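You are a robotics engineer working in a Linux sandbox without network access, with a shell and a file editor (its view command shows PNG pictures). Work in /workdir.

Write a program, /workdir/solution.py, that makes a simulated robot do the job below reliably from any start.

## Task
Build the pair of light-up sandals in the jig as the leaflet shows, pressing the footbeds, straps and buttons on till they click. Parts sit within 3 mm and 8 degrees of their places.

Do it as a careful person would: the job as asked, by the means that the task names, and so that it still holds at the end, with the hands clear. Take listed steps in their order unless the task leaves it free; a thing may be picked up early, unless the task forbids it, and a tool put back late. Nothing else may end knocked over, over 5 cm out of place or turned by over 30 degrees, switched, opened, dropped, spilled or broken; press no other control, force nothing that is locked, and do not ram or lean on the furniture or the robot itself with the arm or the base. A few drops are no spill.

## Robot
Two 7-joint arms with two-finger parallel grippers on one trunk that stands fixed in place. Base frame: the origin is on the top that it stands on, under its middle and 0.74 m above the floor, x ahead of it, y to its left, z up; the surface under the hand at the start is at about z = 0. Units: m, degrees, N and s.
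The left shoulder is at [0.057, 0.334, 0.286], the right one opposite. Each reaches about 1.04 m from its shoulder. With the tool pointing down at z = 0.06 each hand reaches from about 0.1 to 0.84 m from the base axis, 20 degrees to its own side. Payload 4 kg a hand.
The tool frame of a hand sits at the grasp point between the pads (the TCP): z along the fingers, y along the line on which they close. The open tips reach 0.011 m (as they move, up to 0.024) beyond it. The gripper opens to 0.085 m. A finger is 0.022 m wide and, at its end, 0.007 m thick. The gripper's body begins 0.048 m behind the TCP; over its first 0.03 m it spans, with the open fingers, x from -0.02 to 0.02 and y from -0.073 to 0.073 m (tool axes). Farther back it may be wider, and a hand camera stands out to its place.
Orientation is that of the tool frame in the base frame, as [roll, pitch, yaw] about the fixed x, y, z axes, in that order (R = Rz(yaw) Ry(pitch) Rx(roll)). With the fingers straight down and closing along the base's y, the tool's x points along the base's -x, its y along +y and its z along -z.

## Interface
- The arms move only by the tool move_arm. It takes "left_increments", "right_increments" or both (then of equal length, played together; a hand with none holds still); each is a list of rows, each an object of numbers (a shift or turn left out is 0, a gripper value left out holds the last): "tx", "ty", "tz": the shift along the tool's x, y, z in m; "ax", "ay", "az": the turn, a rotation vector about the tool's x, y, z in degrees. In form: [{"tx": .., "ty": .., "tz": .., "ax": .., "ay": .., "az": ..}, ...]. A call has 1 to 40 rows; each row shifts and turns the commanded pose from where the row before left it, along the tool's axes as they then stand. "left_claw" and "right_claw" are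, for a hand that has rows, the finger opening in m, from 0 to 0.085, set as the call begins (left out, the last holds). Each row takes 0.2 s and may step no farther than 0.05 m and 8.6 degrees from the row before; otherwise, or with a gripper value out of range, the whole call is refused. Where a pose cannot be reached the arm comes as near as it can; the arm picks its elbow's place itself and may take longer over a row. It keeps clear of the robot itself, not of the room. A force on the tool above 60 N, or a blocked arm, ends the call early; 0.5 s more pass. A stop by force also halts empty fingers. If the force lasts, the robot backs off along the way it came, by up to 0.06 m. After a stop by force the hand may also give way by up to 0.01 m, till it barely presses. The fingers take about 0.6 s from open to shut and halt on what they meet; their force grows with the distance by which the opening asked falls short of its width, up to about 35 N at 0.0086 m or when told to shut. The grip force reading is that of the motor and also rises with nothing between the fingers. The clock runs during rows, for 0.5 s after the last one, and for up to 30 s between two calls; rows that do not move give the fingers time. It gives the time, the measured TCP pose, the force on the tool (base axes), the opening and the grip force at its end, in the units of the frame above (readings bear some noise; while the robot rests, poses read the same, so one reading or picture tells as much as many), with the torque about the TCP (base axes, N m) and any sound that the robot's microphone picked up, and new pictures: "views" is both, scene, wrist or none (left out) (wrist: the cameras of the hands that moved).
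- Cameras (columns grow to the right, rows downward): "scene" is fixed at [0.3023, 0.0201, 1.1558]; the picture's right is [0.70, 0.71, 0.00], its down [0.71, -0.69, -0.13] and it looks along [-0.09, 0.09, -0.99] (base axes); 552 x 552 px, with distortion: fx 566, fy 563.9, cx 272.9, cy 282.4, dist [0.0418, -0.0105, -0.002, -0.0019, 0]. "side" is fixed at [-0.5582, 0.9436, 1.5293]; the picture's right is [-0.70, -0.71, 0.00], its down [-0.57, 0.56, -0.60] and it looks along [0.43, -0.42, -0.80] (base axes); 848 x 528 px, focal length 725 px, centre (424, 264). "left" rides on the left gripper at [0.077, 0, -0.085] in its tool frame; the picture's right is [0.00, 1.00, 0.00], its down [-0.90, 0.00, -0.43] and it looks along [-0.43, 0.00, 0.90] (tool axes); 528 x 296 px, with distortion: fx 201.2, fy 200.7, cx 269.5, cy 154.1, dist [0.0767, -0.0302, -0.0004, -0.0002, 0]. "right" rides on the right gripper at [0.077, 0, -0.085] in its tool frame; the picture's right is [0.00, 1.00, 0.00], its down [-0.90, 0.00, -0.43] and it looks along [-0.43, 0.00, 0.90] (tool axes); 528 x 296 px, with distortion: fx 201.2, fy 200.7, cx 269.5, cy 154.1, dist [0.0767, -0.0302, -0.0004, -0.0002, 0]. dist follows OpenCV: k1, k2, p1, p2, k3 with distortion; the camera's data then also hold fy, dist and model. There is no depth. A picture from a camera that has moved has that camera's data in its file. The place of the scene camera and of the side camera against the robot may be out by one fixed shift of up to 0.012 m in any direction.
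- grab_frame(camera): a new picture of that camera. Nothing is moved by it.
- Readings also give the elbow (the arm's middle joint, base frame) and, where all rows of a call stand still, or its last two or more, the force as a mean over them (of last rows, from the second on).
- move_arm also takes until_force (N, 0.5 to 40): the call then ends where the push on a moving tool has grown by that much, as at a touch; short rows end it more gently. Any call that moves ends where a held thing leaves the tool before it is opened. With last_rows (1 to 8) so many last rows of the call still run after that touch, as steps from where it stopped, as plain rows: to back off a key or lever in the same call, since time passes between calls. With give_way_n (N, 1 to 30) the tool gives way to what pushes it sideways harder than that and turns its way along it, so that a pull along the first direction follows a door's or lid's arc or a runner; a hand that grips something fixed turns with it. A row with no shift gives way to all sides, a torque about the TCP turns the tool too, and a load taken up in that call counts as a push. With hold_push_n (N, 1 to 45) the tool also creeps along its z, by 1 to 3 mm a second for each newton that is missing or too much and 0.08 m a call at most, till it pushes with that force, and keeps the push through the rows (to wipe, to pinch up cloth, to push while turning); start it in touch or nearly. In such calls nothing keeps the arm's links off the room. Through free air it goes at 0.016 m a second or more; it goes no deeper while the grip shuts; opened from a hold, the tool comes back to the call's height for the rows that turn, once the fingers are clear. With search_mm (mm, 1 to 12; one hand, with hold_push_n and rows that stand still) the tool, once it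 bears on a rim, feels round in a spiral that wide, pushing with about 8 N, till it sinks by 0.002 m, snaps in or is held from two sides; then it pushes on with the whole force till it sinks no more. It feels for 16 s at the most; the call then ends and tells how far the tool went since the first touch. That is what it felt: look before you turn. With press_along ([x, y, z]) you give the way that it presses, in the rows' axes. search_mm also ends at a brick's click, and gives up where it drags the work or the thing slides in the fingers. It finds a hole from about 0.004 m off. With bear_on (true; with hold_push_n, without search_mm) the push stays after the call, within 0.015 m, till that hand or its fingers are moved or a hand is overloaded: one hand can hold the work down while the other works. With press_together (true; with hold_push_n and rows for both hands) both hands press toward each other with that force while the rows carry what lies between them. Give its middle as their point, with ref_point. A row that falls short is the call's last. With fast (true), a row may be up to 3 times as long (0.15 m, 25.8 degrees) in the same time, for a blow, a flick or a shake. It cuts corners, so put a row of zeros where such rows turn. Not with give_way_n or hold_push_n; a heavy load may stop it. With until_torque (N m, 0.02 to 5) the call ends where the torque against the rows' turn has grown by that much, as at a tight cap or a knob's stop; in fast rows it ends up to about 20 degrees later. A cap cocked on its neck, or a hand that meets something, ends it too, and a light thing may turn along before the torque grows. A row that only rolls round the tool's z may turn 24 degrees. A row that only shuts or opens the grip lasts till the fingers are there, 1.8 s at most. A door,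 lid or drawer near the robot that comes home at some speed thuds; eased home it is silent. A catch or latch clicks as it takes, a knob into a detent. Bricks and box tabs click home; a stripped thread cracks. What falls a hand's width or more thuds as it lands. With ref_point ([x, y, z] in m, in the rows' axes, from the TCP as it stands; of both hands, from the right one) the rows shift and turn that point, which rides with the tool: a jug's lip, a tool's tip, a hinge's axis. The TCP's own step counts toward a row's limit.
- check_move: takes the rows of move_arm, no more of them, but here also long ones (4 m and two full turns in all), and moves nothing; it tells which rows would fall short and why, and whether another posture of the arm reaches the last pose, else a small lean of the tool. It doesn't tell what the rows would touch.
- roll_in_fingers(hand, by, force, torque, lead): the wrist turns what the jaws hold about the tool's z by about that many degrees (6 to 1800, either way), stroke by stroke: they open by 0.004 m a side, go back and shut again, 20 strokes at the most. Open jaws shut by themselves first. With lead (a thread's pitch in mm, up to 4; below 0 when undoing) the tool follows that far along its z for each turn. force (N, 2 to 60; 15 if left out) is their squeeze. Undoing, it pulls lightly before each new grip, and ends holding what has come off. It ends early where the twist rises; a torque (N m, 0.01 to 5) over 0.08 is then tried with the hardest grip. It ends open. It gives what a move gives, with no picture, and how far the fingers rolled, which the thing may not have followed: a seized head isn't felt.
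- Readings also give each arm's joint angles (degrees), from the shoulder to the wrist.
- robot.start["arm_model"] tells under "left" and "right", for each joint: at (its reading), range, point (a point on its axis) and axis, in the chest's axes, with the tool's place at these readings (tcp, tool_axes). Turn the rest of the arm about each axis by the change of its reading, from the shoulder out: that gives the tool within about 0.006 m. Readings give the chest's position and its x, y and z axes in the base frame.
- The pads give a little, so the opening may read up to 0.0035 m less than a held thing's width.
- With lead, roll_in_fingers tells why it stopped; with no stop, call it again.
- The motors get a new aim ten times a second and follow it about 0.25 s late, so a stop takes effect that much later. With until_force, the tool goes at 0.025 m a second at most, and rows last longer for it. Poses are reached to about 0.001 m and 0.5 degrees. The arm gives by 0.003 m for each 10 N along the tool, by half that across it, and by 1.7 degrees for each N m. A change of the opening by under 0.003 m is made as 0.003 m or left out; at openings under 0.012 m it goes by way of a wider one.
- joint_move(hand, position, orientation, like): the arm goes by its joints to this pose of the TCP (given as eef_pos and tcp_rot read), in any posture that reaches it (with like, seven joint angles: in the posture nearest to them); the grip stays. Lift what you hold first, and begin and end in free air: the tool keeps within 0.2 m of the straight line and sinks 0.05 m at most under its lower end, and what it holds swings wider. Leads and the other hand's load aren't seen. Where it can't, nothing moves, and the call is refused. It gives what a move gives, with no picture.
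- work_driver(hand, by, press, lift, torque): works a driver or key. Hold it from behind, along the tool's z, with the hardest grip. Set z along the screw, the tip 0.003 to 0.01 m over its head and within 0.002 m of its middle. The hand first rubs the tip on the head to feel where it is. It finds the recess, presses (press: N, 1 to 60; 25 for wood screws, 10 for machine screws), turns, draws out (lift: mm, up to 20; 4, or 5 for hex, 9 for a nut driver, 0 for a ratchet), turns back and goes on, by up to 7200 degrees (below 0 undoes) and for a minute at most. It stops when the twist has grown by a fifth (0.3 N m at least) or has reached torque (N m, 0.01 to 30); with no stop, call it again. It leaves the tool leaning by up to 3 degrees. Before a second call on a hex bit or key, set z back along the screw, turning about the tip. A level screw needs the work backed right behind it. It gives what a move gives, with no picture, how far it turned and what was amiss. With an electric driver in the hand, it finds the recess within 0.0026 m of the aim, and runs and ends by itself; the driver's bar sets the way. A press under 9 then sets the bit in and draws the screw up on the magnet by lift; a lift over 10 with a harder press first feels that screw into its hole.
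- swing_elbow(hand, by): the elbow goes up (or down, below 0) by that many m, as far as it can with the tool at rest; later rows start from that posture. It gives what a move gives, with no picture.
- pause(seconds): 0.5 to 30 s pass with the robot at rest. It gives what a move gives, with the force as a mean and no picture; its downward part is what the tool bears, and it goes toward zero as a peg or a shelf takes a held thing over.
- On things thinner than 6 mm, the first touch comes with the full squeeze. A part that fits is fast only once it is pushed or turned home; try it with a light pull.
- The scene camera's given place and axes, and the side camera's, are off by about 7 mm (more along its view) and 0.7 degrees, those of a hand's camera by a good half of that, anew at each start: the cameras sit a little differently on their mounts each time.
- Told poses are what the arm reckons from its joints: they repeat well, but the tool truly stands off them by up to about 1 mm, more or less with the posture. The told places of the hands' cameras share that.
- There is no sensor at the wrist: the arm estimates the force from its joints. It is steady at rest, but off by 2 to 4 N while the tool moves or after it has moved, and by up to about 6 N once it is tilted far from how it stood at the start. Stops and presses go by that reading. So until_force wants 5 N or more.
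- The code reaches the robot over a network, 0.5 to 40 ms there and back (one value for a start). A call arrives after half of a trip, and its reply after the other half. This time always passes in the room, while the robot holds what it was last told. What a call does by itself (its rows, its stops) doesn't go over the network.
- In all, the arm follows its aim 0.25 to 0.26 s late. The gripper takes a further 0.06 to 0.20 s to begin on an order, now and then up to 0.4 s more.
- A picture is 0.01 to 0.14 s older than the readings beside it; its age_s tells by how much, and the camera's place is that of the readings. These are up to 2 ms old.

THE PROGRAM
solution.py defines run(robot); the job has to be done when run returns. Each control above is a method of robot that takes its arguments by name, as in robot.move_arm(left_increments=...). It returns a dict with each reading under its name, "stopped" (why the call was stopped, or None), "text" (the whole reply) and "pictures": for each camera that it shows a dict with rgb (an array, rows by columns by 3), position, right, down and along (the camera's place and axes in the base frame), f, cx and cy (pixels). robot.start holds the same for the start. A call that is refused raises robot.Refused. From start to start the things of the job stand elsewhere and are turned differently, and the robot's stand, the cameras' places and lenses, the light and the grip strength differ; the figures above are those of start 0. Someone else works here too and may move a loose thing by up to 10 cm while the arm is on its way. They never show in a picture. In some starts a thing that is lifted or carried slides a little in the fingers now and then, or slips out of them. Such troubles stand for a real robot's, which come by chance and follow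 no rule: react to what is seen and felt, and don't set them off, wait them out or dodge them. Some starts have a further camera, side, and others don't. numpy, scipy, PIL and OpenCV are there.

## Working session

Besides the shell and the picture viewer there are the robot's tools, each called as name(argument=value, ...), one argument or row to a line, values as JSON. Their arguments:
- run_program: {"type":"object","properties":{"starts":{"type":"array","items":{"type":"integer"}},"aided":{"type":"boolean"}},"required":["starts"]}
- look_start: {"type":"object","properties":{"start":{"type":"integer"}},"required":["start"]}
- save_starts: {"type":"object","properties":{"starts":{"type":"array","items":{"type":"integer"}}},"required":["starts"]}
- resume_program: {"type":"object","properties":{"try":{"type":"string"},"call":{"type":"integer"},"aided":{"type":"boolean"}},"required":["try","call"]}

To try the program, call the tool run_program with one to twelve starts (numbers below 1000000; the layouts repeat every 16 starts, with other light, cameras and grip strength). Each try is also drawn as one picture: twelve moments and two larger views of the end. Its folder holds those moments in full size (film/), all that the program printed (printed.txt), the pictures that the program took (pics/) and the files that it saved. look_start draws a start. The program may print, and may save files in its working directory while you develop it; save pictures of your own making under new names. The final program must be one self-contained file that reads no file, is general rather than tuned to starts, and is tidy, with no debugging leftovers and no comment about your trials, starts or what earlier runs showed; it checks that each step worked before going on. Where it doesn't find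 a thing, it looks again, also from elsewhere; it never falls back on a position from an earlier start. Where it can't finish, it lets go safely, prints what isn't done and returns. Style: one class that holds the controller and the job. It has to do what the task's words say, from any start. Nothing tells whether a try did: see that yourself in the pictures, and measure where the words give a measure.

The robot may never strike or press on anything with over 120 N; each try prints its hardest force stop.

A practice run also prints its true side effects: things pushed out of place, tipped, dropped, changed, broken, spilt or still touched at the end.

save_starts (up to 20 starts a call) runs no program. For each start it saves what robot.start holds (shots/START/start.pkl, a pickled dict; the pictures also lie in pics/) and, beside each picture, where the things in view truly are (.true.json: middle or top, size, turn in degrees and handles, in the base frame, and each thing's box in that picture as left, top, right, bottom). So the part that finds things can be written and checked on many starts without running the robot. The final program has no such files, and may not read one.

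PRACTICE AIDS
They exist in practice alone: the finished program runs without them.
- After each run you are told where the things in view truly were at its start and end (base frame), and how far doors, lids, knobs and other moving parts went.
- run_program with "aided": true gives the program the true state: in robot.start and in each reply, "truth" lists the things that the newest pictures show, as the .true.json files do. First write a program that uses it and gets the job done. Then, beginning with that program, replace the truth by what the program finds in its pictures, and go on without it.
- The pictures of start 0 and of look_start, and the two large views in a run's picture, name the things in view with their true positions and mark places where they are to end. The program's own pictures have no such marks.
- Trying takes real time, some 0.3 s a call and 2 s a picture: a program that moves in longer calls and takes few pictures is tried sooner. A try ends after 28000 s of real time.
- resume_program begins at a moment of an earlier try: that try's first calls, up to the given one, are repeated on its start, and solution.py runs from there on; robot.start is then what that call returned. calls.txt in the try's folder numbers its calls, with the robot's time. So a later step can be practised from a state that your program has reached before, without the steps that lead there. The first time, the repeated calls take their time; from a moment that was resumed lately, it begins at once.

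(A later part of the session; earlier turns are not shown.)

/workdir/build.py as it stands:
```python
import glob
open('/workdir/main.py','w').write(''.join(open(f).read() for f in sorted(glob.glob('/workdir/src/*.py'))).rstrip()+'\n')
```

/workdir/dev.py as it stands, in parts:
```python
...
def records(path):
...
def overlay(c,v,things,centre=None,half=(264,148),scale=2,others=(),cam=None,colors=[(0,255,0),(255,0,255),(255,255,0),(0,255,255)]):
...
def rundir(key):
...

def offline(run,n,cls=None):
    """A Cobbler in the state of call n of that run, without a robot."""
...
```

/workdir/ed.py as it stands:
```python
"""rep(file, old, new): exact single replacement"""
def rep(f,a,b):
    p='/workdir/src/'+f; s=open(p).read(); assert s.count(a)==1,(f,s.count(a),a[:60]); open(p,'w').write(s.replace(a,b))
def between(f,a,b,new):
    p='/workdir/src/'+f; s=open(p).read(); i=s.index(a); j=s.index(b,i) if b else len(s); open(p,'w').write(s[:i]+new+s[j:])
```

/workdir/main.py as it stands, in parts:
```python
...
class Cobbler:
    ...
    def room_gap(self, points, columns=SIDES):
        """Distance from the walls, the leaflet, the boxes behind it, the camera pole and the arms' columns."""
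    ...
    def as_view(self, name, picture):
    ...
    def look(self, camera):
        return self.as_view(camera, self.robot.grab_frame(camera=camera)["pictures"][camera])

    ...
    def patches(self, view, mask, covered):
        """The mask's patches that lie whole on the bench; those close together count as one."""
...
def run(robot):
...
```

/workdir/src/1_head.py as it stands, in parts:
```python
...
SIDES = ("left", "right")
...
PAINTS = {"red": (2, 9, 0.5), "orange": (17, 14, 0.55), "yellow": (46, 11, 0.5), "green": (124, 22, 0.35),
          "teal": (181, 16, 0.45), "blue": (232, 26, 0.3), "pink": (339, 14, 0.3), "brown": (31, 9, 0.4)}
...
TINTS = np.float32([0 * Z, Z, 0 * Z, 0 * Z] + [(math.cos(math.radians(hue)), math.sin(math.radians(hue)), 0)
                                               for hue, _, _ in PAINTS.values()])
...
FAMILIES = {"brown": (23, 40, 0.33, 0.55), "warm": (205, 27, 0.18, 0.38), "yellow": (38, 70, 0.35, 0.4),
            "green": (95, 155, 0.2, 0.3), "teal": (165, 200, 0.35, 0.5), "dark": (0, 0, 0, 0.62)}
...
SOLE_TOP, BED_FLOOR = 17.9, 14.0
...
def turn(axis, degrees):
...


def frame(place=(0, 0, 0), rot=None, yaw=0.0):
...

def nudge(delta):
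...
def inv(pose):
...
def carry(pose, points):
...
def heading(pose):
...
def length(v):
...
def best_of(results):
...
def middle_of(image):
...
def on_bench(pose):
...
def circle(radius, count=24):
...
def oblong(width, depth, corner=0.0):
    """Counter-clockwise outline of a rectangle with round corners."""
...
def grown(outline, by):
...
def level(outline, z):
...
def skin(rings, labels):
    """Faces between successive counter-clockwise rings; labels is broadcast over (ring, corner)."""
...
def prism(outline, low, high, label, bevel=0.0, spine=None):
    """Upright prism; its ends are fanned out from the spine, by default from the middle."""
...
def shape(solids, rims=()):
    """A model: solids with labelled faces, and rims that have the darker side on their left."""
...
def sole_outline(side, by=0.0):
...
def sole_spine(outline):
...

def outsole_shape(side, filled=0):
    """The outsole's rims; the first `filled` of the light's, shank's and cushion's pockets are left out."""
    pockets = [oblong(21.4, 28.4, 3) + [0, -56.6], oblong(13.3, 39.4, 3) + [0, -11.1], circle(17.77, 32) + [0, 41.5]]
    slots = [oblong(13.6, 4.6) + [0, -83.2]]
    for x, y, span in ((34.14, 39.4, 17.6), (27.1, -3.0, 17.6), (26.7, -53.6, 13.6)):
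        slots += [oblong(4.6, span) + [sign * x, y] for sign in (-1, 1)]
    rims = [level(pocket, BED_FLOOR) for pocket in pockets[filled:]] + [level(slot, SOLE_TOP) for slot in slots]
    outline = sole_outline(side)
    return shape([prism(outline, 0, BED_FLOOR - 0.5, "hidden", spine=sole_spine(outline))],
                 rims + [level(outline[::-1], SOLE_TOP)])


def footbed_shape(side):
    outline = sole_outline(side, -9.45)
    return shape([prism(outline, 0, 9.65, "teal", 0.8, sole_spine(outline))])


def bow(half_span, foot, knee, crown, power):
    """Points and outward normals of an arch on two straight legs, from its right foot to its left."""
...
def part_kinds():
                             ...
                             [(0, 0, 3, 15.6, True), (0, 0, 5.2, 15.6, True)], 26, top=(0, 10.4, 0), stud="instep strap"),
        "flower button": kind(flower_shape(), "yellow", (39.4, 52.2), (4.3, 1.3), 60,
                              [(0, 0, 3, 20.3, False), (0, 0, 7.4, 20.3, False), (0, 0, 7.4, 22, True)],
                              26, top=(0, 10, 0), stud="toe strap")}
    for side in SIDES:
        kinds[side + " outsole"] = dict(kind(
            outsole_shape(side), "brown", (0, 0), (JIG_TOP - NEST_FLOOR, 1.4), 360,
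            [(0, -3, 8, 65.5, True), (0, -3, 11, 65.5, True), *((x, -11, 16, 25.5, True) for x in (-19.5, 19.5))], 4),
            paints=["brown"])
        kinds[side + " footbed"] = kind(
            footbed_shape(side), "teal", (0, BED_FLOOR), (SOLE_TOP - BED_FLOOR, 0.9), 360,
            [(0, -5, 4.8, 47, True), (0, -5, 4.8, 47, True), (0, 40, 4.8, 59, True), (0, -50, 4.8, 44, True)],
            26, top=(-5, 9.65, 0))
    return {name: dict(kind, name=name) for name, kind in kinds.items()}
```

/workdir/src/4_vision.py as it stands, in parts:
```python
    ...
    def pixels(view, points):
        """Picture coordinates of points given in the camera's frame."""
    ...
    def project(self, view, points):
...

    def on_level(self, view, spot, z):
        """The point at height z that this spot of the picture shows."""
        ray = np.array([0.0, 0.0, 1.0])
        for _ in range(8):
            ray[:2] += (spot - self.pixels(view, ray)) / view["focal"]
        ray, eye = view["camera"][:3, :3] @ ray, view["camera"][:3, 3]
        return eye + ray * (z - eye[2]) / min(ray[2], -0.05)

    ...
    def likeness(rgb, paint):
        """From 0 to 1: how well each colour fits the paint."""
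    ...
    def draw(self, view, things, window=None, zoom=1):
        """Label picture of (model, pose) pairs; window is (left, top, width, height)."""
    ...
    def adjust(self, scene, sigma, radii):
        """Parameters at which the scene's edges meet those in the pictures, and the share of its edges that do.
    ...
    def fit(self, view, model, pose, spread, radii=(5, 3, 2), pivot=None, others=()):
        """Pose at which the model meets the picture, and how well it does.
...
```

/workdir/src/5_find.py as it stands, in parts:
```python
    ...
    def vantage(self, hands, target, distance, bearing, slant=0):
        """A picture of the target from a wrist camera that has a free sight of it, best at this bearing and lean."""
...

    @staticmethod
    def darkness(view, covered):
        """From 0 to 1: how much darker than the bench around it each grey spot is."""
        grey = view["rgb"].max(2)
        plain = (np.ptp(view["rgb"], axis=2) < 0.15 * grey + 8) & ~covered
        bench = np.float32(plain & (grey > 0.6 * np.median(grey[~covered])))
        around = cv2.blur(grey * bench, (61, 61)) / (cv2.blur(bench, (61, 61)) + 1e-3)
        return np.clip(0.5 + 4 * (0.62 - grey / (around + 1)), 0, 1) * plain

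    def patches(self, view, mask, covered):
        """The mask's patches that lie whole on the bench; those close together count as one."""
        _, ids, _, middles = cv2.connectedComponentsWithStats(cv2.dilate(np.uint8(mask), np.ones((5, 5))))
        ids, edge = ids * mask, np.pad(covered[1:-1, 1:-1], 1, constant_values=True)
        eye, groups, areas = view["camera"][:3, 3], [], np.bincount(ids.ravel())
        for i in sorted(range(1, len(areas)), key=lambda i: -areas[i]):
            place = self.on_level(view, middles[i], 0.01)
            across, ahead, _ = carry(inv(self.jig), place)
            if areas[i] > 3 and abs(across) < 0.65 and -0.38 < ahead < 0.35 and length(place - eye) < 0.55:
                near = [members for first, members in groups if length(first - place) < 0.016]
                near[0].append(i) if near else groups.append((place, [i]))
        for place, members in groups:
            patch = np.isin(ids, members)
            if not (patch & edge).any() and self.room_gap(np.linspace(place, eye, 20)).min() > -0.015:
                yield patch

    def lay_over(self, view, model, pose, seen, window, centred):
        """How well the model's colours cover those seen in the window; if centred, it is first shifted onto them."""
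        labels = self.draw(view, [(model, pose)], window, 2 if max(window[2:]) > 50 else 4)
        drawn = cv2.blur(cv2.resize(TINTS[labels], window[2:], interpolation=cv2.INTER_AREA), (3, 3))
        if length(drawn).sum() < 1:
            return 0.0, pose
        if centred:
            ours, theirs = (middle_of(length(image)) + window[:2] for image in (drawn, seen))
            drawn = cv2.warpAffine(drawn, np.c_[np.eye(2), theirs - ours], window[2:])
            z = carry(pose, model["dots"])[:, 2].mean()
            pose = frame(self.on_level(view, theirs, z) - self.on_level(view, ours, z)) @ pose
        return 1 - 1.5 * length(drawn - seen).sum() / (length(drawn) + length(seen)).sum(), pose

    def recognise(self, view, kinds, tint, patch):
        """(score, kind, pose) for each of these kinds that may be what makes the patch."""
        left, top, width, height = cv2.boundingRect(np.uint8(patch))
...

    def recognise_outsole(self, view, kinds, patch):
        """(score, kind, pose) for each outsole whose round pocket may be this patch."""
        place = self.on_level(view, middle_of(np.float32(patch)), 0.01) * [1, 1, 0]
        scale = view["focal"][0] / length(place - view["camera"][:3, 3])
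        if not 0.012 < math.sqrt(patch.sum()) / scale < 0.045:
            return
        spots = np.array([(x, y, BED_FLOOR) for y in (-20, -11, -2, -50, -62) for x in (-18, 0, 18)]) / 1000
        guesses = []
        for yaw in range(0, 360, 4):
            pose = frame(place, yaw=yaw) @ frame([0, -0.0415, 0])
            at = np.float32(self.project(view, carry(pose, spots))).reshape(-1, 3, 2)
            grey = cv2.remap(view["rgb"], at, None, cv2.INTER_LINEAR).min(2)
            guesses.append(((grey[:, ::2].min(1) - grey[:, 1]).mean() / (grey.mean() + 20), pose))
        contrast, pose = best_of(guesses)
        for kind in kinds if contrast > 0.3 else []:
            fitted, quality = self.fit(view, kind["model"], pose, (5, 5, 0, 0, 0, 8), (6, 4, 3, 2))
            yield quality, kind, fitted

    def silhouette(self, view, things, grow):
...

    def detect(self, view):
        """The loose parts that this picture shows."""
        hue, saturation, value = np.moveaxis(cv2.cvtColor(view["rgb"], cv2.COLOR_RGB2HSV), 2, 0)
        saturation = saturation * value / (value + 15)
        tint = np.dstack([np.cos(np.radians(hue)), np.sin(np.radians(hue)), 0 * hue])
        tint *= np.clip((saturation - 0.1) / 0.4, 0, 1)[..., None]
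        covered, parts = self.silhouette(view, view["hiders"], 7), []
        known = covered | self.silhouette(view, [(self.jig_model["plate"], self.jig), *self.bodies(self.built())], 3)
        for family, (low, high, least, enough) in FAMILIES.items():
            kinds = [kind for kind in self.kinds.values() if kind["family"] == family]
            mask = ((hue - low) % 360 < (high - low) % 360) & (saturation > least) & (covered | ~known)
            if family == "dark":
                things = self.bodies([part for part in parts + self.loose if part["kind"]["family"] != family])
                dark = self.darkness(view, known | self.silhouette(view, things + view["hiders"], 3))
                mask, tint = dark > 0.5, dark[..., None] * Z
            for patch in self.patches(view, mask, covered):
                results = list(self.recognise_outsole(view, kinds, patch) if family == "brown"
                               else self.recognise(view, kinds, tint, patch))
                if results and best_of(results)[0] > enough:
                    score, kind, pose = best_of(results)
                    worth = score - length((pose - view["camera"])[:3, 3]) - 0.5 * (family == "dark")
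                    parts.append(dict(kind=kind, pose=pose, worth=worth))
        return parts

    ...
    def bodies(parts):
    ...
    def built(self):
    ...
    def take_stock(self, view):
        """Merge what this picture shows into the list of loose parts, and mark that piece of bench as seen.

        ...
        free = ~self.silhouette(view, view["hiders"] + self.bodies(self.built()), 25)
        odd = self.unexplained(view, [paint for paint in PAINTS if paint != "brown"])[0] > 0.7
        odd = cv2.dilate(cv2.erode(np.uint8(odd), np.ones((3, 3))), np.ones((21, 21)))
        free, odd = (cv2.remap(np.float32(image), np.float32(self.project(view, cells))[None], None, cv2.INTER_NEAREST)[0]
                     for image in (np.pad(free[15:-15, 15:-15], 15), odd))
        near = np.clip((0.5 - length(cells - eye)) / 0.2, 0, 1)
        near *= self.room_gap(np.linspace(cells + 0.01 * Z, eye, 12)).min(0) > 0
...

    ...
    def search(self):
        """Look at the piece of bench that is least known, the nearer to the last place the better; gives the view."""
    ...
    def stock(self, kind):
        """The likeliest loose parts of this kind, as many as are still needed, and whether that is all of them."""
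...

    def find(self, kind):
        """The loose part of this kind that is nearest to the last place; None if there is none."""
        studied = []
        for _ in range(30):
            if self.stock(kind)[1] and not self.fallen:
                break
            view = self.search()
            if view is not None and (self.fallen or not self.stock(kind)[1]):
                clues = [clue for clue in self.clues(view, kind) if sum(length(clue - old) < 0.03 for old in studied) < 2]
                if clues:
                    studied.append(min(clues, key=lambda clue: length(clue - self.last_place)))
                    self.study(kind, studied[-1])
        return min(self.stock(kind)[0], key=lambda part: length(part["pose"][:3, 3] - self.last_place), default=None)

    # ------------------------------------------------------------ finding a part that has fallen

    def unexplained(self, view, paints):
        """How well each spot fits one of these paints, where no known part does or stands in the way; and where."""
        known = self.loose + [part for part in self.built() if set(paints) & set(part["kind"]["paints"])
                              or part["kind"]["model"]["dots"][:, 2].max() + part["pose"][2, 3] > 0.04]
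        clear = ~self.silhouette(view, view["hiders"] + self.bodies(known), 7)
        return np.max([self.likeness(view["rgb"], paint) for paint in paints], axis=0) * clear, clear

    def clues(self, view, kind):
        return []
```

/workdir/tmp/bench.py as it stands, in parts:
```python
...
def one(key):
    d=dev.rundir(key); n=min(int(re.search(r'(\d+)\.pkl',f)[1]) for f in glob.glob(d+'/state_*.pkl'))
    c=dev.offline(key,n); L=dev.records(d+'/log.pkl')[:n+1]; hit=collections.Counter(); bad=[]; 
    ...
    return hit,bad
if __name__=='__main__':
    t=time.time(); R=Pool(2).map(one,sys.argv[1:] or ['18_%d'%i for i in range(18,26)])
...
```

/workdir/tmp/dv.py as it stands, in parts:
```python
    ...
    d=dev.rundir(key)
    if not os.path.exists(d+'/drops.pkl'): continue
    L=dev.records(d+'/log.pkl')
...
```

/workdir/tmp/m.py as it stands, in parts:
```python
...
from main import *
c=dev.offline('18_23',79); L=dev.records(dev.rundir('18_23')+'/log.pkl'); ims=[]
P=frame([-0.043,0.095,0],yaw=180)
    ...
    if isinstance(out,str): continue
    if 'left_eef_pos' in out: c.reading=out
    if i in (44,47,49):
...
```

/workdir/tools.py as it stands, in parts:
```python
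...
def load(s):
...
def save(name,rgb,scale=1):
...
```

```bash
cd /workdir && cat > tmp/e.py <<'E'
from ed import *
# vectorised on_level
between('4_vision.py','    def on_level(','    @staticmethod\n    def likeness','''    def on_level(self, view, spots, z):
        """The points at height z that these spots of the picture show."""
        rays = np.zeros((*spots.shape[:-1], 3)) + Z
        for _ in range(8):
            rays[..., :2] += (spots - self.pixels(view, rays)) / view["focal"]
        rays, eye = rays @ view["camera"][:3, :3].T, view["camera"][:3, 3]
        return eye + rays * (z - eye[2]) / np.minimum(rays[..., 2:], -0.05)

    def sample(self, view, image, points):
        """What the image, which goes with this view, has at these points of the room."""
        return cv2.remap(np.float32(image), np.float32(self.project(view, points))[None], None, cv2.INTER_NEAREST)[0]

''')
rep('5_find.py','''    @staticmethod
    def darkness(view, covered):
        """From 0 to 1: how much darker than the bench around it each grey spot is."""
        grey = view["rgb"].max(2)
        plain = (np.ptp(view["rgb"], axis=2) < 0.15 * grey + 8) & ~covered
        bench = np.float32(plain & (grey > 0.6 * np.median(grey[~covered])))
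''','''    @staticmethod
    def coloured(view, family):
        """Where the picture has the colours of this family, and the tint of each spot."""
        low, high, least, _ = FAMILIES[family]
        hue, saturation, value = np.moveaxis(cv2.cvtColor(view["rgb"], cv2.COLOR_RGB2HSV), 2, 0)
        saturation = saturation * value / (value + 15)
        tint = np.dstack([np.cos(np.radians(hue)), np.sin(np.radians(hue)), 0 * hue])
        tint *= np.clip((saturation - 0.1) / 0.4, 0, 1)[..., None]
        return ((hue - low) % 360 < (high - low) % 360) & (saturation > least), tint

    @staticmethod
    def darkness(view, covered):
        """From 0 to 1: how much darker than the ground around it each grey spot is."""
        grey = view["rgb"].max(2)
        plain = (np.ptp(view["rgb"], axis=2) < 0.15 * grey + 8) & ~covered
        bench = np.float32(plain & (grey > 0.6 * np.median(np.append(grey[~covered], 0))))
''')
between('5_find.py','    def lay_over(','    def recognise_outsole','''    @staticmethod
    def cut_out(view, tint, patch, weight=1.0):
        """A window around the patch, with the tints in it and how much each of its spots counts."""
        left, top, width, height = cv2.boundingRect(np.uint8(patch))
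        pad = max(width, height) // 3 + 4
        window = (left - pad, top - pad, width + 2 * pad, height + 2 * pad)
        image = np.dstack([tint * cv2.dilate(np.uint8(patch), np.ones((3, 3)))[..., None], np.ones(patch.shape) * weight])
        image = cv2.blur(cv2.warpAffine(np.float32(image), np.c_[np.eye(2), -np.array(window[:2])], window[2:]), (2, 2))
        return dict(view=view, window=window, seen=image[..., :3], weight=image[..., 3:])

    def lay_over(self, cut, model, pose, centred=False):
        """How well the model's colours cover those in the cut-out; if centred, it is first shifted onto them."""
        view, window, seen = cut["view"], cut["window"], cut["seen"]
        labels = self.draw(view, [(model, pose)], window, int(np.clip(200 // max(window[2:]), 1, 4)))
        drawn = cv2.blur(cv2.resize(TINTS[labels], window[2:], interpolation=cv2.INTER_AREA), (3, 3))
        if length(drawn * cut["weight"]).sum() < 1:
            return 0.0, pose
        if centred:
            ours, theirs = (middle_of(length(image)) + window[:2] for image in (drawn * cut["weight"], seen))
            drawn = cv2.warpAffine(drawn, np.c_[np.eye(2), theirs - ours], window[2:])
            z = carry(pose, model["dots"].mean(0))[2]
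            pose = frame(np.subtract(*self.on_level(view, np.array([theirs, ours]), z))) @ pose
        drawn *= cut["weight"]
        return 1 - 1.5 * length(drawn - seen).sum() / (length(drawn) + length(seen)).sum(), pose

    def recognise(self, view, kinds, tint, patch):
        """(score, kind, pose) for each of these kinds that may be what makes the patch."""
        cut, extent = self.cut_out(view, tint, patch), cv2.boundingRect(np.uint8(patch))[2:]
        for kind in kinds:
            model, turns, guesses = kind["model"], kind["period"] > 30, []
            place = self.on_level(view, middle_of(np.float32(patch)), model["dots"][:, 2].mean()) * [1, 1, 0]
            for yaw in range(0, kind["period"], 12) if turns else [0]:
                pose = frame(place, yaw=yaw) @ frame(-model["dots"].mean(0) * [1, 1, 0])
                size = np.ptp(self.project(view, carry(pose, model["dots"][::3])), axis=0)
                if (abs(size - extent) < 0.3 * size.max() + 3).all():
                    guesses.append(self.lay_over(cut, model, pose, centred=True))
            for overlap, pose in sorted(guesses, key=lambda guess: -guess[0])[:2]:
                if overlap > 0.15:
                    pose, quality = self.fit(view, model, pose, (5, 5, 0, 0, 0, 15 * turns), (4, 3, 2))
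                    yield (2 * self.lay_over(cut, model, pose)[0] + quality) / 3, kind, pose

''')
between('5_find.py','        hue, saturation, value = np.moveaxis(cv2.cvtColor(view["rgb"], cv2.COLOR_RGB2HSV), 2, 0)\n        saturation = saturation * value / (value + 15)\n        tint = np.dstack([np.cos(np.radians(hue)), np.sin(np.radians(hue)), 0 * hue])\n        tint *= np.clip((saturation - 0.1) / 0.4, 0, 1)[..., None]\n        covered','            if family == "dark":','''        covered, parts = self.silhouette(view, view["hiders"], 7), []
        known = covered | self.silhouette(view, [(self.jig_model["plate"], self.jig), *self.bodies(self.built())], 3)
        for family, (*_, enough) in FAMILIES.items():
            kinds = [kind for kind in self.kinds.values() if kind["family"] == family]
            mask, tint = self.coloured(view, family)
            mask &= covered | ~known
''')
rep('5_find.py','''        odd = self.unexplained(view, [paint for paint in PAINTS if paint != "brown"])[0] > 0.7
        odd = cv2.dilate(cv2.erode(np.uint8(odd), np.ones((3, 3))), np.ones((21, 21)))
        free, odd = (cv2.remap(np.float32(image), np.float32(self.project(view, cells))[None], None, cv2.INTER_NEAREST)[0]
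                     for image in (np.pad(free[15:-15, 15:-15], 15), odd))
''','''        odd = np.max([self.likeness(view["rgb"], paint) for paint in PAINTS if paint != "brown"], axis=0) > 0.7
        odd &= free & self.open_bench(view) & ~self.silhouette(view, view["hiders"] + self.bodies(self.loose), 7)
        odd = self.sample(view, cv2.dilate(cv2.erode(np.uint8(odd), np.ones((3, 3))), np.ones((21, 21))), cells)
        free = self.sample(view, np.pad(free[15:-15, 15:-15], 15), cells)
''')
rep('5_find.py','''    def detect(self, view):''','''    def open_bench(self, view):
        """Where the picture looks onto the bench, rather than the leaflet, a column or the room."""
        spots = np.stack(np.meshgrid(*(np.arange(1.5, size, 4) for size in view["rgb"].shape[1::-1])), -1)
        places = self.on_level(view, spots, 0.008)
        across, ahead, _ = np.moveaxis(carry(inv(self.jig), places), -1, 0)
        clear = (self.room_gap(places) > -0.008) & (across > -0.6) & (ahead > -0.35)
        return cv2.resize(np.float32(clear), view["rgb"].shape[1::-1]) > 0.5

    def detect(self, view):''')
between('5_find.py','    def find(self, kind):',None,'''    def find(self, kind):
        """The loose part of this kind that is nearest to the last place; None if there is none."""
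        studied = []
        for _ in range(30):
            if self.stock(kind)[1] and not self.fallen:
                break
            view = self.search()
            if view is not None and (self.fallen or not self.stock(kind)[1]):
                clues = [clue for clue in self.clues(view, kind) if sum(length(clue - old) < 0.03 for old in studied) < 2]
                if clues:
                    studied.append(clues[0])
                    self.study(kind, clues[0])
        self.fallen = False
        return min(self.stock(kind)[0], key=lambda part: length(part["pose"][:3, 3] - self.last_place), default=None)

    # ------------------------------------------------------------ finding a part that lies any way up

    def traces(self, view, kind):
        """The tints in the picture that a stray part of this kind would explain, and how much each spot counts."""
        parts = self.loose + self.built()
        alike = [part for part in parts if part["kind"]["family"] == kind["family"]]
        clear = self.open_bench(view) & ~self.silhouette(view, view["hiders"] + self.bodies(alike), 7)
        behind = self.silhouette(view, view["hiders"] + self.bodies(parts), 3)
        mask, tint = self.coloured(view, kind["family"])
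        if kind["family"] == "dark":
            plate = np.uint8(self.silhouette(view, [(self.jig_model["plate"], self.jig)], 1) & ~behind)
            grounds = [clear & (cv2.erode(ground, np.ones((5, 5))) > 0) for ground in (plate, 1 - plate)]
            dark, clear = sum(self.darkness(view, ~ground) for ground in grounds), grounds[0] | grounds[1]
            mask, tint = cv2.morphologyEx(np.uint8(dark > 0.5), cv2.MORPH_OPEN, np.ones((4, 4))) > 0, dark[..., None] * Z
        mask &= clear
        return tint * mask[..., None], np.where(behind & ~mask, 0.4, 1) * clear

    def clues(self, view, kind):
        """Places at which this picture shows traces of a stray part of this kind, the likeliest first."""
        strength, eye, found = length(self.traces(view, kind)[0]), view["camera"][:3, 3], []
        if kind["paints"]:
            strength *= np.max([self.likeness(view["rgb"], paint) for paint in kind["paints"]], axis=0)
        count, ids = cv2.connectedComponents(cv2.dilate(np.uint8(strength > 0.3), np.ones((7, 7))))
        for i in range(1, count):
            place = self.on_level(view, middle_of(np.float32(strength * (ids == i))), 0.012)
            area = strength[ids == i].sum() * (length(place - eye) / view["focal"][0]) ** 2
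            if area > 3e-5 and length(place - eye) < 0.45:
                found.append((min(area, 3e-4) * math.exp(-length(place - self.last_place) / 0.15), place))
        return [place for _, place in sorted(found, key=lambda clue: -clue[0])]

    def guess_poses(self, kind, cuts, centre):
        """Poses at which the part's colours cover those in the cut-outs: the best for each of several ways up."""
        def overlap(pose, centred=False):
            return np.mean([self.lay_over(cut, model, pose, centred)[0] for cut in cuts])

        model, guesses = kind.get("colours", kind["model"]), []
        middle = frame(-model["dots"].mean(0))
        ups = [up for up in itertools.product((0, 1, -1), repeat=3)
               if any(up) and math.degrees(math.atan2(up[1], up[0])) % 360 < kind["period"]]
        for up in ups:
            rot = Rotation.align_vectors([Z], [up])[0].as_matrix()
            poses = [frame(centre, turn(Z, yaw) @ rot) for yaw in range(0, 360, 20)]
            guesses.append(best_of([(overlap(pose @ middle, True) + 0.03 * (up == ups[0]), pose) for pose in poses]))
        for _, pose in sorted(guesses, key=lambda guess: -guess[0])[:6]:
            score = overlap(pose @ middle)
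            for size in (2, 2, 1, 1, 1, 0.5, 0.5):
                for step in np.diag(np.repeat([0.002, 0.1], 3)) * size:
                    for moved in (pose @ nudge(step), pose @ nudge(-step)):
                        score, pose = best_of([(score, pose), (overlap(moved @ middle), moved)])
            yield pose @ middle

    def locate(self, kind, views, place):
        """The score and the pose of a stray part of this kind, from pictures of it from several sides."""
        model, size = kind["model"], length(kind["model"]["dots"] - kind["model"]["dots"].mean(0)).max()
        traces, cuts, results = [self.traces(view, kind) for view in views], [], [(0.0, None)]
        scales = [view["focal"][0] / length(place - view["camera"][:3, 3]) for view in views]
        grid = place * [1, 1, 0] + 0.003 * np.mgrid[-16:17, -16:17, 1:24].reshape(3, -1).T
        centre = grid[sum(np.sqrt(self.sample(view, cv2.GaussianBlur(length(tint), None, scale * size / 2), grid))
                          for view, (tint, _), scale in zip(views, traces, scales)).argmax()]
        for view, (tint, weight), scale in zip(views, traces, scales):
            around = np.stack(np.meshgrid(*map(np.arange, weight.shape[::-1])), -1) - self.project(view, centre)
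            patch = (length(tint) > 0) & (length(around) < scale * (1.5 * size + 0.005))
            if length(tint)[patch].sum() > 20:
                cuts.append(self.cut_out(view, tint, patch, weight))
        pivot, others = frame(model["dots"].mean(0)), self.bodies(self.loose + self.built())
        others = [(other, pose) for other, pose in others if length(pose[:3, 3] - centre) < 0.15]
        for guess in self.guess_poses(kind, cuts, centre) if len(cuts) > 1 else []:
            delta, quality = self.adjust(
                lambda d: [(cut["view"], cut["view"]["camera"], model, guess @ pivot @ nudge(d) @ inv(pivot),
                            others + cut["view"]["hiders"]) for cut in cuts], np.repeat([0.003, 0.1], 3), (6, 4, 3, 2))
            pose = guess @ pivot @ nudge(delta) @ inv(pivot)
            overlap = np.mean([self.lay_over(cut, kind.get("colours", model), pose)[0] for cut in cuts])
            results.append(((2 * overlap + quality) / 3 + 0.01 * pose[2, 2], pose))
        return best_of(results)

    def study(self, kind, place):
        """Look at this place from three sides, and take a part of this kind into stock however it lies there."""
        bearing, distance = self.random.uniform(0, 120), 0.18 + 0.4 * np.ptp(kind["model"]["dots"])
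        views = [view for k in range(3) if (view := self.vantage(SIDES, place, distance, bearing + 120 * k, -25))]
        for view in views:
            self.take_stock(view)
        score, pose = self.locate(kind, views, place) if len(views) > 1 else (0.0, None)
        if score > 0.45:
            if pose[2, 2] > 0.985 and abs(pose[2, 3]) < 0.0025:
                pose = frame(pose[:3, 3] * [1, 1, 0], yaw=heading(pose))
            self.loose.append(dict(kind=kind, pose=pose, worth=1.0 if on_bench(pose) else 2.0))
            self.last_place, self.fallen = pose[:3, 3] * [1, 1, 0], False
''')
rep('1_head.py','''    return shape([prism(outline, 0, BED_FLOOR - 0.5, "hidden", spine=sole_spine(outline))],
                 rims + [level(outline[::-1], SOLE_TOP)])
''','''    return shape([prism(outline, 0, BED_FLOOR - 0.5, "hidden", spine=sole_spine(outline))],
                 rims + [level(outline[::-1], SOLE_TOP)])


def outsole_colours(side):
    """What shows of the outsole's brown layer: its underside and the floors of its pockets."""
    outline = sole_outline(side)
    return shape([skin([level(sole_spine(outline), 0), level(outline, 0)], "brown"),
                  *(prism(grown(pocket, -2), 9, 10, "brown") for pocket in pockets())])
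''')
rep('1_head.py','''def outsole_shape(side, filled=0):
    """The outsole's rims; the first `filled` of the light's, shank's and cushion's pockets are left out."""
    pockets = [oblong(21.4, 28.4, 3) + [0, -56.6], oblong(13.3, 39.4, 3) + [0, -11.1], circle(17.77, 32) + [0, 41.5]]
''','''def pockets():
    """Outlines of the light's, the shank's and the cushion's pocket."""
    return [oblong(21.4, 28.4, 3) + [0, -56.6], oblong(13.3, 39.4, 3) + [0, -11.1], circle(17.77, 32) + [0, 41.5]]


def outsole_shape(side, filled=0):
    """The outsole's rims, without those of the pockets that are filled."""
''')
rep('1_head.py','for pocket in pockets[filled:]]','for pocket in pockets()[filled:]]')
rep('1_head.py','''            paints=["brown"])''','''            paints=["brown"], colours=outsole_colours(side))''')
E
./py tmp/e.py; python3 build.py; ./py tmp/bench.py
```

```text
[('cushion', 45), ('flower', 69), ('footbed', 54), ('heel', 32), ('instep', 34), ('module', 44), ('outsole', 84), ('round', 61), ('shank', 47), ('toe', 34)] 81 s
18_18 31 arch shank [271.0, -457.0] -0.17
18_18 40 round button [395.0, 326.0] -0.05
18_19 15 right footbed [252.0, -357.0] 0.35
18_19 24 right footbed [250.0, -356.0] 0.44
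18_20 23 arch shank [88.0, 245.0] -0.14
18_20 26 arch shank [96.0, -362.0] -0.17
18_22 27 right footbed [247.0, -434.0] 0.38
18_23 44 heel strap [-43.0, 95.0] 0.19
18_24 14 right footbed [296.0, -211.0] 0.36
```

```bash
cd /workdir && cat > tmp/fb.py <<'E'
import sys,dev,main,numpy as np,cv2,glob,re,collections,time
from main import *
from multiprocessing import Pool
def one(key):
    d=dev.rundir(key); n=min(int(re.search(r'(\d+)\.pkl',f)[1]) for f in glob.glob(d+'/state_*.pkl'))
    c=dev.offline(key,n); L=dev.records(d+'/log.pkl')[:n+1]; res=[]
    T=[t for t in L[0][2]['truth'] if 'footbed' in t['name']]
    for i,(nm,kw,out) in enumerate(L):
        if isinstance(out,str): continue
        if 'left_eef_pos' in out: c.reading=out
        if nm=='grab_frame' and kw['camera'] in SIDES:
            v=c.as_view(kw['camera'],out['pictures'][kw['camera']])
            mask,tint=c.coloured(v,'teal'); cov=c.silhouette(v,v['hiders'],7)
            for patch in c.patches(v,mask,cov):
                R=list(c.recognise(v,[k for k in c.kinds.values() if k['family']=='teal'],tint,patch))
                if not R or best_of(R)[0]<0.5: continue
                P=best_of(R)[2]; t=min(T,key=lambda t:length(np.array(t['centre'])-P[:3,3]))
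                s=lambda ok:max([(round(float(a),2),round(c.fit(v,k['model'],p,(5,5,0,0,0,15),(2,))[1],2)) for a,k,p in R if (k['name']==t['name'])==ok],default=(0,0))
                res.append((key,i,t['name'][0],'%.2f'%length(v['camera'][:3,3]-P[:3,3]),s(True),s(False),'<<<' if s(True)[0]<s(False)[0]+0.03 else ''))
    return res
if __name__=='__main__':
    for R in Pool(2).map(one,sys.argv[1:] or ['18_%d'%i for i in range(18,26)]):
        for r in R: print(*r)
E
./py tmp/fb.py | sed 's/np.float64//g'
```

```text
18_18 7 l 0.46 (0.71, (0.59)) (0.7, (0.55)) <<<
18_18 17 r 0.29 (0.91, (0.85)) (0.81, (0.63)) 
18_18 21 r 0.41 (0.79, (0.56)) (0.79, (0.59)) <<<
18_18 25 l 0.32 (0.89, (0.74)) (0.78, (0.53)) 
18_18 29 l 0.45 (0.77, (0.63)) (0.73, (0.49)) 
18_18 31 l 0.37 (0.79, (0.69)) (0.68, (0.4)) 
18_18 33 l 0.30 (0.87, (0.72)) (0.75, (0.45)) 
18_18 35 l 0.37 (0.85, (0.67)) (0.77, (0.53)) 
18_18 40 r 0.43 (0.77, (0.55)) (0.72, (0.41)) 
18_19 7 l 0.41 (0.87, (0.77)) (0.84, (0.72)) 
18_19 15 l 0.42 (0.75, (0.48)) (0.78, (0.54)) <<<
18_19 17 r 0.29 (0.94, (0.94)) (0.82, (0.66)) 
18_19 24 l 0.37 (0.8, (0.58)) (0.81, (0.61)) <<<
18_19 26 l 0.34 (0.76, (0.51)) (0.71, (0.35)) 
18_19 28 l 0.44 (0.74, (0.44)) (0.72, (0.46)) <<<
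18_20 7 l 0.42 (0.84, (0.68)) (0.81, (0.66)) <<<
18_20 12 r 0.44 (0.75, (0.54)) (0.69, (0.41)) 
18_20 14 l 0.45 (0.79, (0.67)) (0.68, (0.43)) 
18_20 16 r 0.26 (0.81, (0.59)) (0.73, (0.4)) 
18_20 18 r 0.35 (0.83, (0.62)) (0.73, (0.38)) 
18_20 26 l 0.33 (0.82, (0.59)) (0.75, (0.46)) 
18_21 3 r 0.36 (0.76, (0.52)) (0.69, (0.32)) 
18_21 5 r 0.40 (0.68, (0.33)) (0.67, (0.43)) <<<
18_21 12 r 0.41 (0.74, (0.52)) (0.67, (0.43)) 
18_21 14 l 0.42 (0.81, (0.6)) (0.78, (0.56)) 
18_21 16 l 0.30 (0.78, (0.46)) (0.73, (0.39)) 
18_21 20 l 0.37 (0.85, (0.71)) (0.8, (0.63)) 
18_21 29 r 0.33 (0.78, (0.52)) (0.74, (0.41)) 
18_22 7 l 0.43 (0.83, (0.67)) (0.8, (0.61)) <<<
18_22 13 r 0.43 (0.68, (0.38)) (0.67, (0.32)) <<<
18_22 17 r 0.28 (0.93, (0.93)) (0.82, (0.65)) 
18_22 25 l 0.28 (0.94, (0.91)) (0.81, (0.61)) 
18_22 27 l 0.39 (0.75, (0.46)) (0.77, (0.53)) <<<
18_23 5 r 0.43 (0.71, (0.45)) (0.67, (0.38)) 
18_23 7 l 0.44 (0.81, (0.61)) (0.79, (0.6)) <<<
18_23 13 r 0.42 (0.71, (0.45)) (0.66, (0.36)) 
18_23 17 l 0.33 (0.78, (0.53)) (0.74, (0.43)) 
18_23 22 l 0.41 (0.78, (0.67)) (0.71, (0.42)) 
18_23 27 r 0.32 (0.78, (0.48)) (0.73, (0.41)) 
18_23 30 r 0.38 (0.78, (0.44)) (0.76, (0.54)) <<<
18_23 58 l 0.35 (0.81, (0.61)) (0.79, (0.59)) <<<
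18_23 66 r 0.39 (0.78, (0.46)) (0.75, (0.45)) 
18_23 68 r 0.34 (0.8, (0.56)) (0.77, (0.5)) 
18_23 70 l 0.36 (0.75, (0.51)) (0.73, (0.4)) <<<
18_23 79 l 0.51 (0.73, (0.5)) (0.69, (0.35)) 
18_24 5 r 0.41 (0.72, (0.49)) (0.65, (0.3)) 
18_24 7 l 0.41 (0.86, (0.75)) (0.83, (0.7)) 
18_24 12 r 0.41 (0.72, (0.49)) (0.69, (0.41)) 
18_24 14 l 0.42 (0.77, (0.54)) (0.78, (0.54)) <<<
18_24 16 l 0.37 (0.8, (0.6)) (0.78, (0.57)) <<<
18_24 24 r 0.32 (0.81, (0.54)) (0.74, (0.4)) 
18_24 32 r 0.34 (0.79, (0.53)) (0.76, (0.48)) 
18_24 35 r 0.43 (0.73, (0.52)) (0.7, (0.47)) 
18_25 5 r 0.43 (0.75, (0.51)) (0.66, (0.31)) 
18_25 17 l 0.30 (0.89, (0.76)) (0.8, (0.56)) 
18_25 19 l 0.35 (0.79, (0.52)) (0.7, (0.33)) 
18_25 25 r 0.33 (0.89, (0.77)) (0.83, (0.66)) 
18_25 27 r 0.39 (0.77, (0.45)) (0.76, (0.5)) <<<
```

```bash
cd /workdir && cat > tmp/loc.py <<'E'
"""loc.py RUN... : locate on the recorded drops"""
import sys,pickle,cv2,numpy as np,dev,tools,os,time
from main import *
from multiprocessing import Pool
def one(job):
    key,k,D=job; d=dev.rundir(key); L=dev.records(d+'/log.pkl'); c=dev.offline(key,D['state']); V=[]
    for i,(nm,kw,out) in enumerate(L[:D['calls'][-1]+1]):
        if isinstance(out,str): continue
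        if 'left_eef_pos' in out: c.reading=out
        if i in D['calls']: V.append(c.as_view(kw['camera'],out['pictures'][kw['camera']])); truth=out.get('truth',[]); V[-1]['truth']=truth
    kind=c.kinds[D['name']]; c.last_place=D['place']*[1,1,0]; t=time.time()
    clues=c.clues(V[0],kind)
    if not clues: return f"{key} {k} {D['name']} no clue",None
    score,pose=c.locate(kind,V[1:],clues[0]); t=time.time()-t
    if pose is None: return f"{key} {k} {D['name']} clue {clues[0]} none",None
    T=[x for v in V for x in v['truth'] if x['name']==D['name']]; dots=kind['model']['dots']; mid=carry(pose,(dots.min(0)+dots.max(0))/2)
    tr=min(T,key=lambda x:length(np.array(x['centre'])-mid)) if T else None
    txt=f"{key} {k} {D['name']:13s} {len(clues)} score {score:.2f} tilt {np.degrees(np.arccos(pose[2,2].clip(-1,1))):.0f} yaw {heading(pose):.0f} low {carry(pose,dots)[:,2].min()*1e3:.1f} t{t:.0f}"
    if tr: txt+=f" | err {((mid-tr['centre'])*1e3).round(1)} tilt {tr.get('tilt')} yaw {tr.get('yaw')}"
    half=max(35,int(np.ptp(dots)*600)); ims=[dev.overlay(c,v,[(kind['model'],pose)],centre=mid,half=half,scale=100/half,others=v['hiders']) for v in V[1:]]
    ims=[cv2.resize(i,(200,200)) for i in ims]
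    while len(ims)<3: ims.append(0*ims[0])
    cv2.putText(ims[0],f"{key} {k} {score:.2f}",(3,14),0,0.45,(255,255,0))
    return txt,np.hstack(ims)
if __name__=='__main__':
    jobs=[]
    for a in sys.argv[1:]:
        key,_,ks=a.partition(':'); f=dev.rundir(key)+'/drops.pkl'
        if os.path.exists(f): jobs+=[(key,k,D) for k,D in enumerate(pickle.load(open(f,'rb'))) if not ks or str(k) in ks]
    rows=[]
    for txt,im in Pool(2).imap(one,jobs):
        print(txt,flush=True)
        if im is not None: rows.append(im)
    for i in range(0,len(rows),12): tools.save('a%d'%(i//12),tools.grid(rows[i:i+12],2))
E
OMP_NUM_THREADS=1 ./py tmp/loc.py 18_18 18_19 18_20 18_21 18_22 18_23 18_25
```

```text
18_18 0 left footbed  1 score 0.91 tilt 170 yaw 80 low -1.5 t17 | err [ 0.3 -0.9 -1.9] tilt 171 yaw 80.0
18_18 1 toe strap no clue
18_19 0 heel strap    4 score 0.68 tilt 90 yaw -93 low 0.3 t15 | err [ 440.4 -430.    -3.9] tilt 0 yaw -169.0
18_20 0 right footbed 1 score 0.87 tilt 4 yaw -104 low -2.3 t26 | err [-0.9 -1.7 -0.3] tilt 0 yaw -104.0
18_20 1 left footbed  1 score 0.43 tilt 8 yaw 160 low 0.2 t47 | err [ -4.1 -15.7  -1.2] tilt 12 yaw -15.0
18_20 2 arch shank    6 score 0.61 tilt 158 yaw 69 low -1.9 t5 | err [-1.3  0.2  1. ] tilt 180 yaw -116.0
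18_20 3 left outsole  5 score 0.54 tilt 11 yaw -7 low -7.3 t30 | err [-0.2 -0.  -2.4] tilt 5 yaw -8.0
18_21 0 right footbed 1 score 0.88 tilt 2 yaw -51 low -1.3 t21 | err [1.2 1.7 0.3] tilt 0 yaw -50.0
18_21 1 right outsole 4 score 0.06 tilt 78 yaw 112 low -6.4 t33 | err [13.6 21.7  8. ] tilt 0 yaw -23.0
18_22 0 toe strap     1 score 0.53 tilt 86 yaw -69 low -0.1 t10 | err [0.4 0.2 0.7] tilt 85 yaw -69.0
18_22 1 light module  1 score 0.59 tilt 2 yaw -159 low 0.2 t4 | err [-0.   0.4  0.9] tilt 0 yaw -159.0
18_22 2 ball cushion  1 score 0.78 tilt 16 yaw 120 low 11.0 t3 | err [-1.9 -0.8  0.9] tilt 161 yaw 66.0
18_22 3 left footbed  1 score 0.90 tilt 31 yaw -26 low -0.5 t28 | err [-0.7 -0.3  0.2] tilt 31 yaw -26.0
18_23 0 right outsole 3 score 0.68 tilt 0 yaw 8 low -0.1 t14 | err [-0.7  0.9  0.1] tilt 0 yaw 8.0
18_23 1 left footbed  1 score 0.85 tilt 176 yaw -50 low -2.5 t23 | err [ 0.5 -0.1 -0.8] tilt 180 yaw -50.0
18_23 2 light module  1 score 0.65 tilt 174 yaw 157 low -3.6 t3 | err [-0.1  0.8 -2.3] tilt 180 yaw 156.0
18_23 3 instep strap  3 score 0.67 tilt 86 yaw 151 low -0.4 t14 | err [ 0.1 -0.5  0.6] tilt 86 yaw -30.0
18_25 0 toe strap     3 score 0.41 tilt 74 yaw -3 low 5.8 t8 | err [-4.3 -7.9 24. ] tilt 154 yaw -151.0
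18_25 1 light module clue [0.19 0.05 0.01] none
18_25 2 left footbed  1 score 0.87 tilt 3 yaw -0 low -0.6 t23 | err [1.1 1.1 0.6] tilt 0 yaw 0.0
18_25 3 right footbed 1 score 0.39 tilt 13 yaw -134 low -2.2 t41 | err [-31.7  31.8   1.8] tilt 5 yaw -94.0
```

View /workdir/tmp/a0.png

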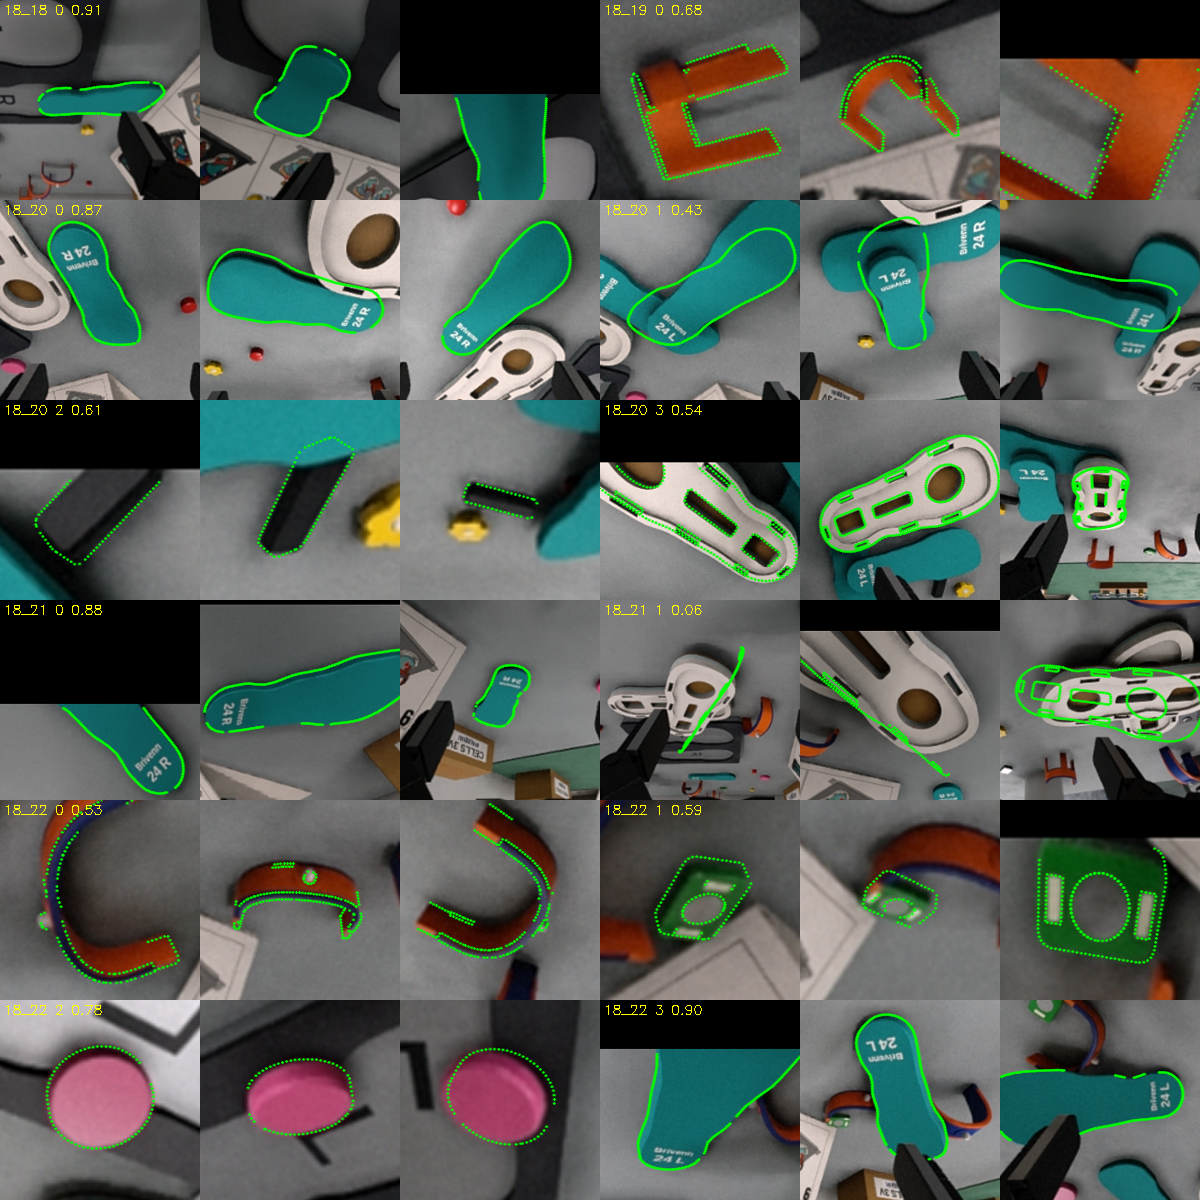

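View /workdir/tmp/a1.png

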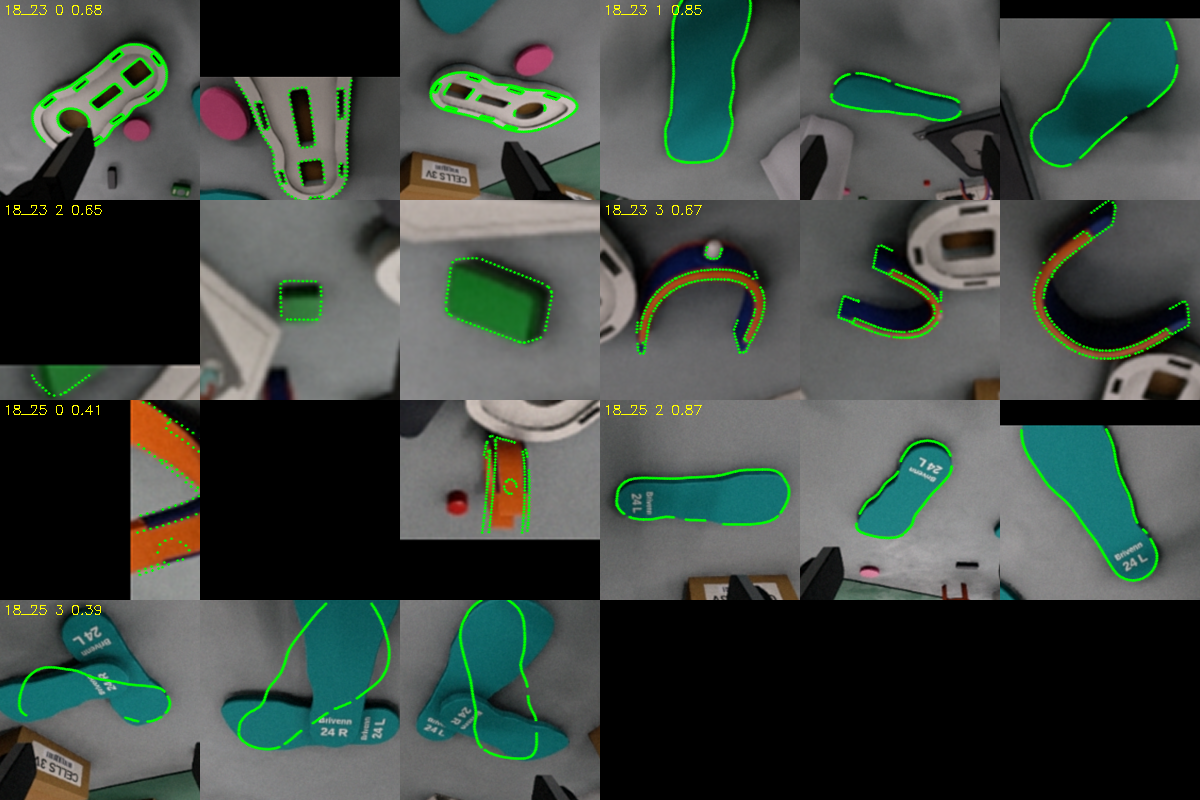

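```bash
cd /workdir && cat > tmp/m.py <<'E'
import dev,numpy as np,cv2,tools,pickle
from main import *
def crops(key,P,calls,half=28):
    d=dev.rundir(key); D=pickle.load(open(d+'/drops.pkl','rb')); c=dev.offline(key,D[0]['state']); L=dev.records(d+'/log.pkl'); ims=[]
    for i,(nm,kw,out) in enumerate(L):
        if isinstance(out,str): continue
        if 'left_eef_pos' in out: c.reading=out
        if nm=='grab_frame' and calls[0]<=i<=calls[1]:
            v=c.as_view(kw['camera'],out['pictures'][kw['camera']]); at=c.project(v,np.array(P)); dist=length(v['camera'][:3,3]-P)
            if 20<at[0]<500 and 10<at[1]<260 and dist<0.26:
                h=half*0.2/dist; v['rgb']=255*(v['rgb']/255).clip(0)**0.55
                ims.append(cv2.resize(dev.overlay(c,v,[],centre=P,half=h,scale=140/h),(280,280))); cv2.putText(ims[-1],f'{i} {dist:.2f}',(3,14),0,0.5,(255,255,0))
    return (ims+[np.zeros((280,280,3),np.uint8)]*4)[:4]
tools.save('a',np.vstack([np.hstack(crops('18_20',[0.46,0.271,0.004],(100,160))),np.hstack(crops('18_20',[0.166,0.462,0.004],(0,125))),np.hstack(crops('18_22',[0.276,-0.045,0.019],(100,160))),np.hstack(crops('18_22',[-0.014,-0.459,0.004],(0,110)))]))
E
./py tmp/m.py; cat > tmp/p.py <<'E'
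import cProfile,pstats,pickle,dev,sys
sys.path.insert(0,'/workdir/tmp'); import loc
D=pickle.load(open(dev.rundir('18_20')+'/drops.pkl','rb'))
cProfile.run("loc.one(('18_20',0,D[0]))",'/tmp/prof'); pstats.Stats('/tmp/prof').sort_stats('tottime').print_stats(8)
E
./py tmp/p.py | tail -16
```

```text
         1859407 function calls (1859344 primitive calls) in 25.106 seconds

   Ordered by: internal time
   List reduced from 484 to 8 due to restriction <8>

   ncalls  tottime  percall  cumtime  percall filename:lineno(function)
    43502   11.061    0.000   11.061    0.000 {method 'reduce' of 'numpy.ufunc' objects}
     2952    4.359    0.001   23.612    0.008 /workdir/main.py:1049(lay_over)
    15060    0.701    0.000    1.048    0.000 /workdir/main.py:706(pixels)
     1410    0.608    0.000    0.608    0.000 {warpAffine}
   370307    0.565    0.000    0.565    0.000 {fillConvexPoly}
     2960    0.506    0.000    2.808    0.001 /workdir/main.py:746(draw)
     2955    0.506    0.000    0.506    0.000 {blur}
```

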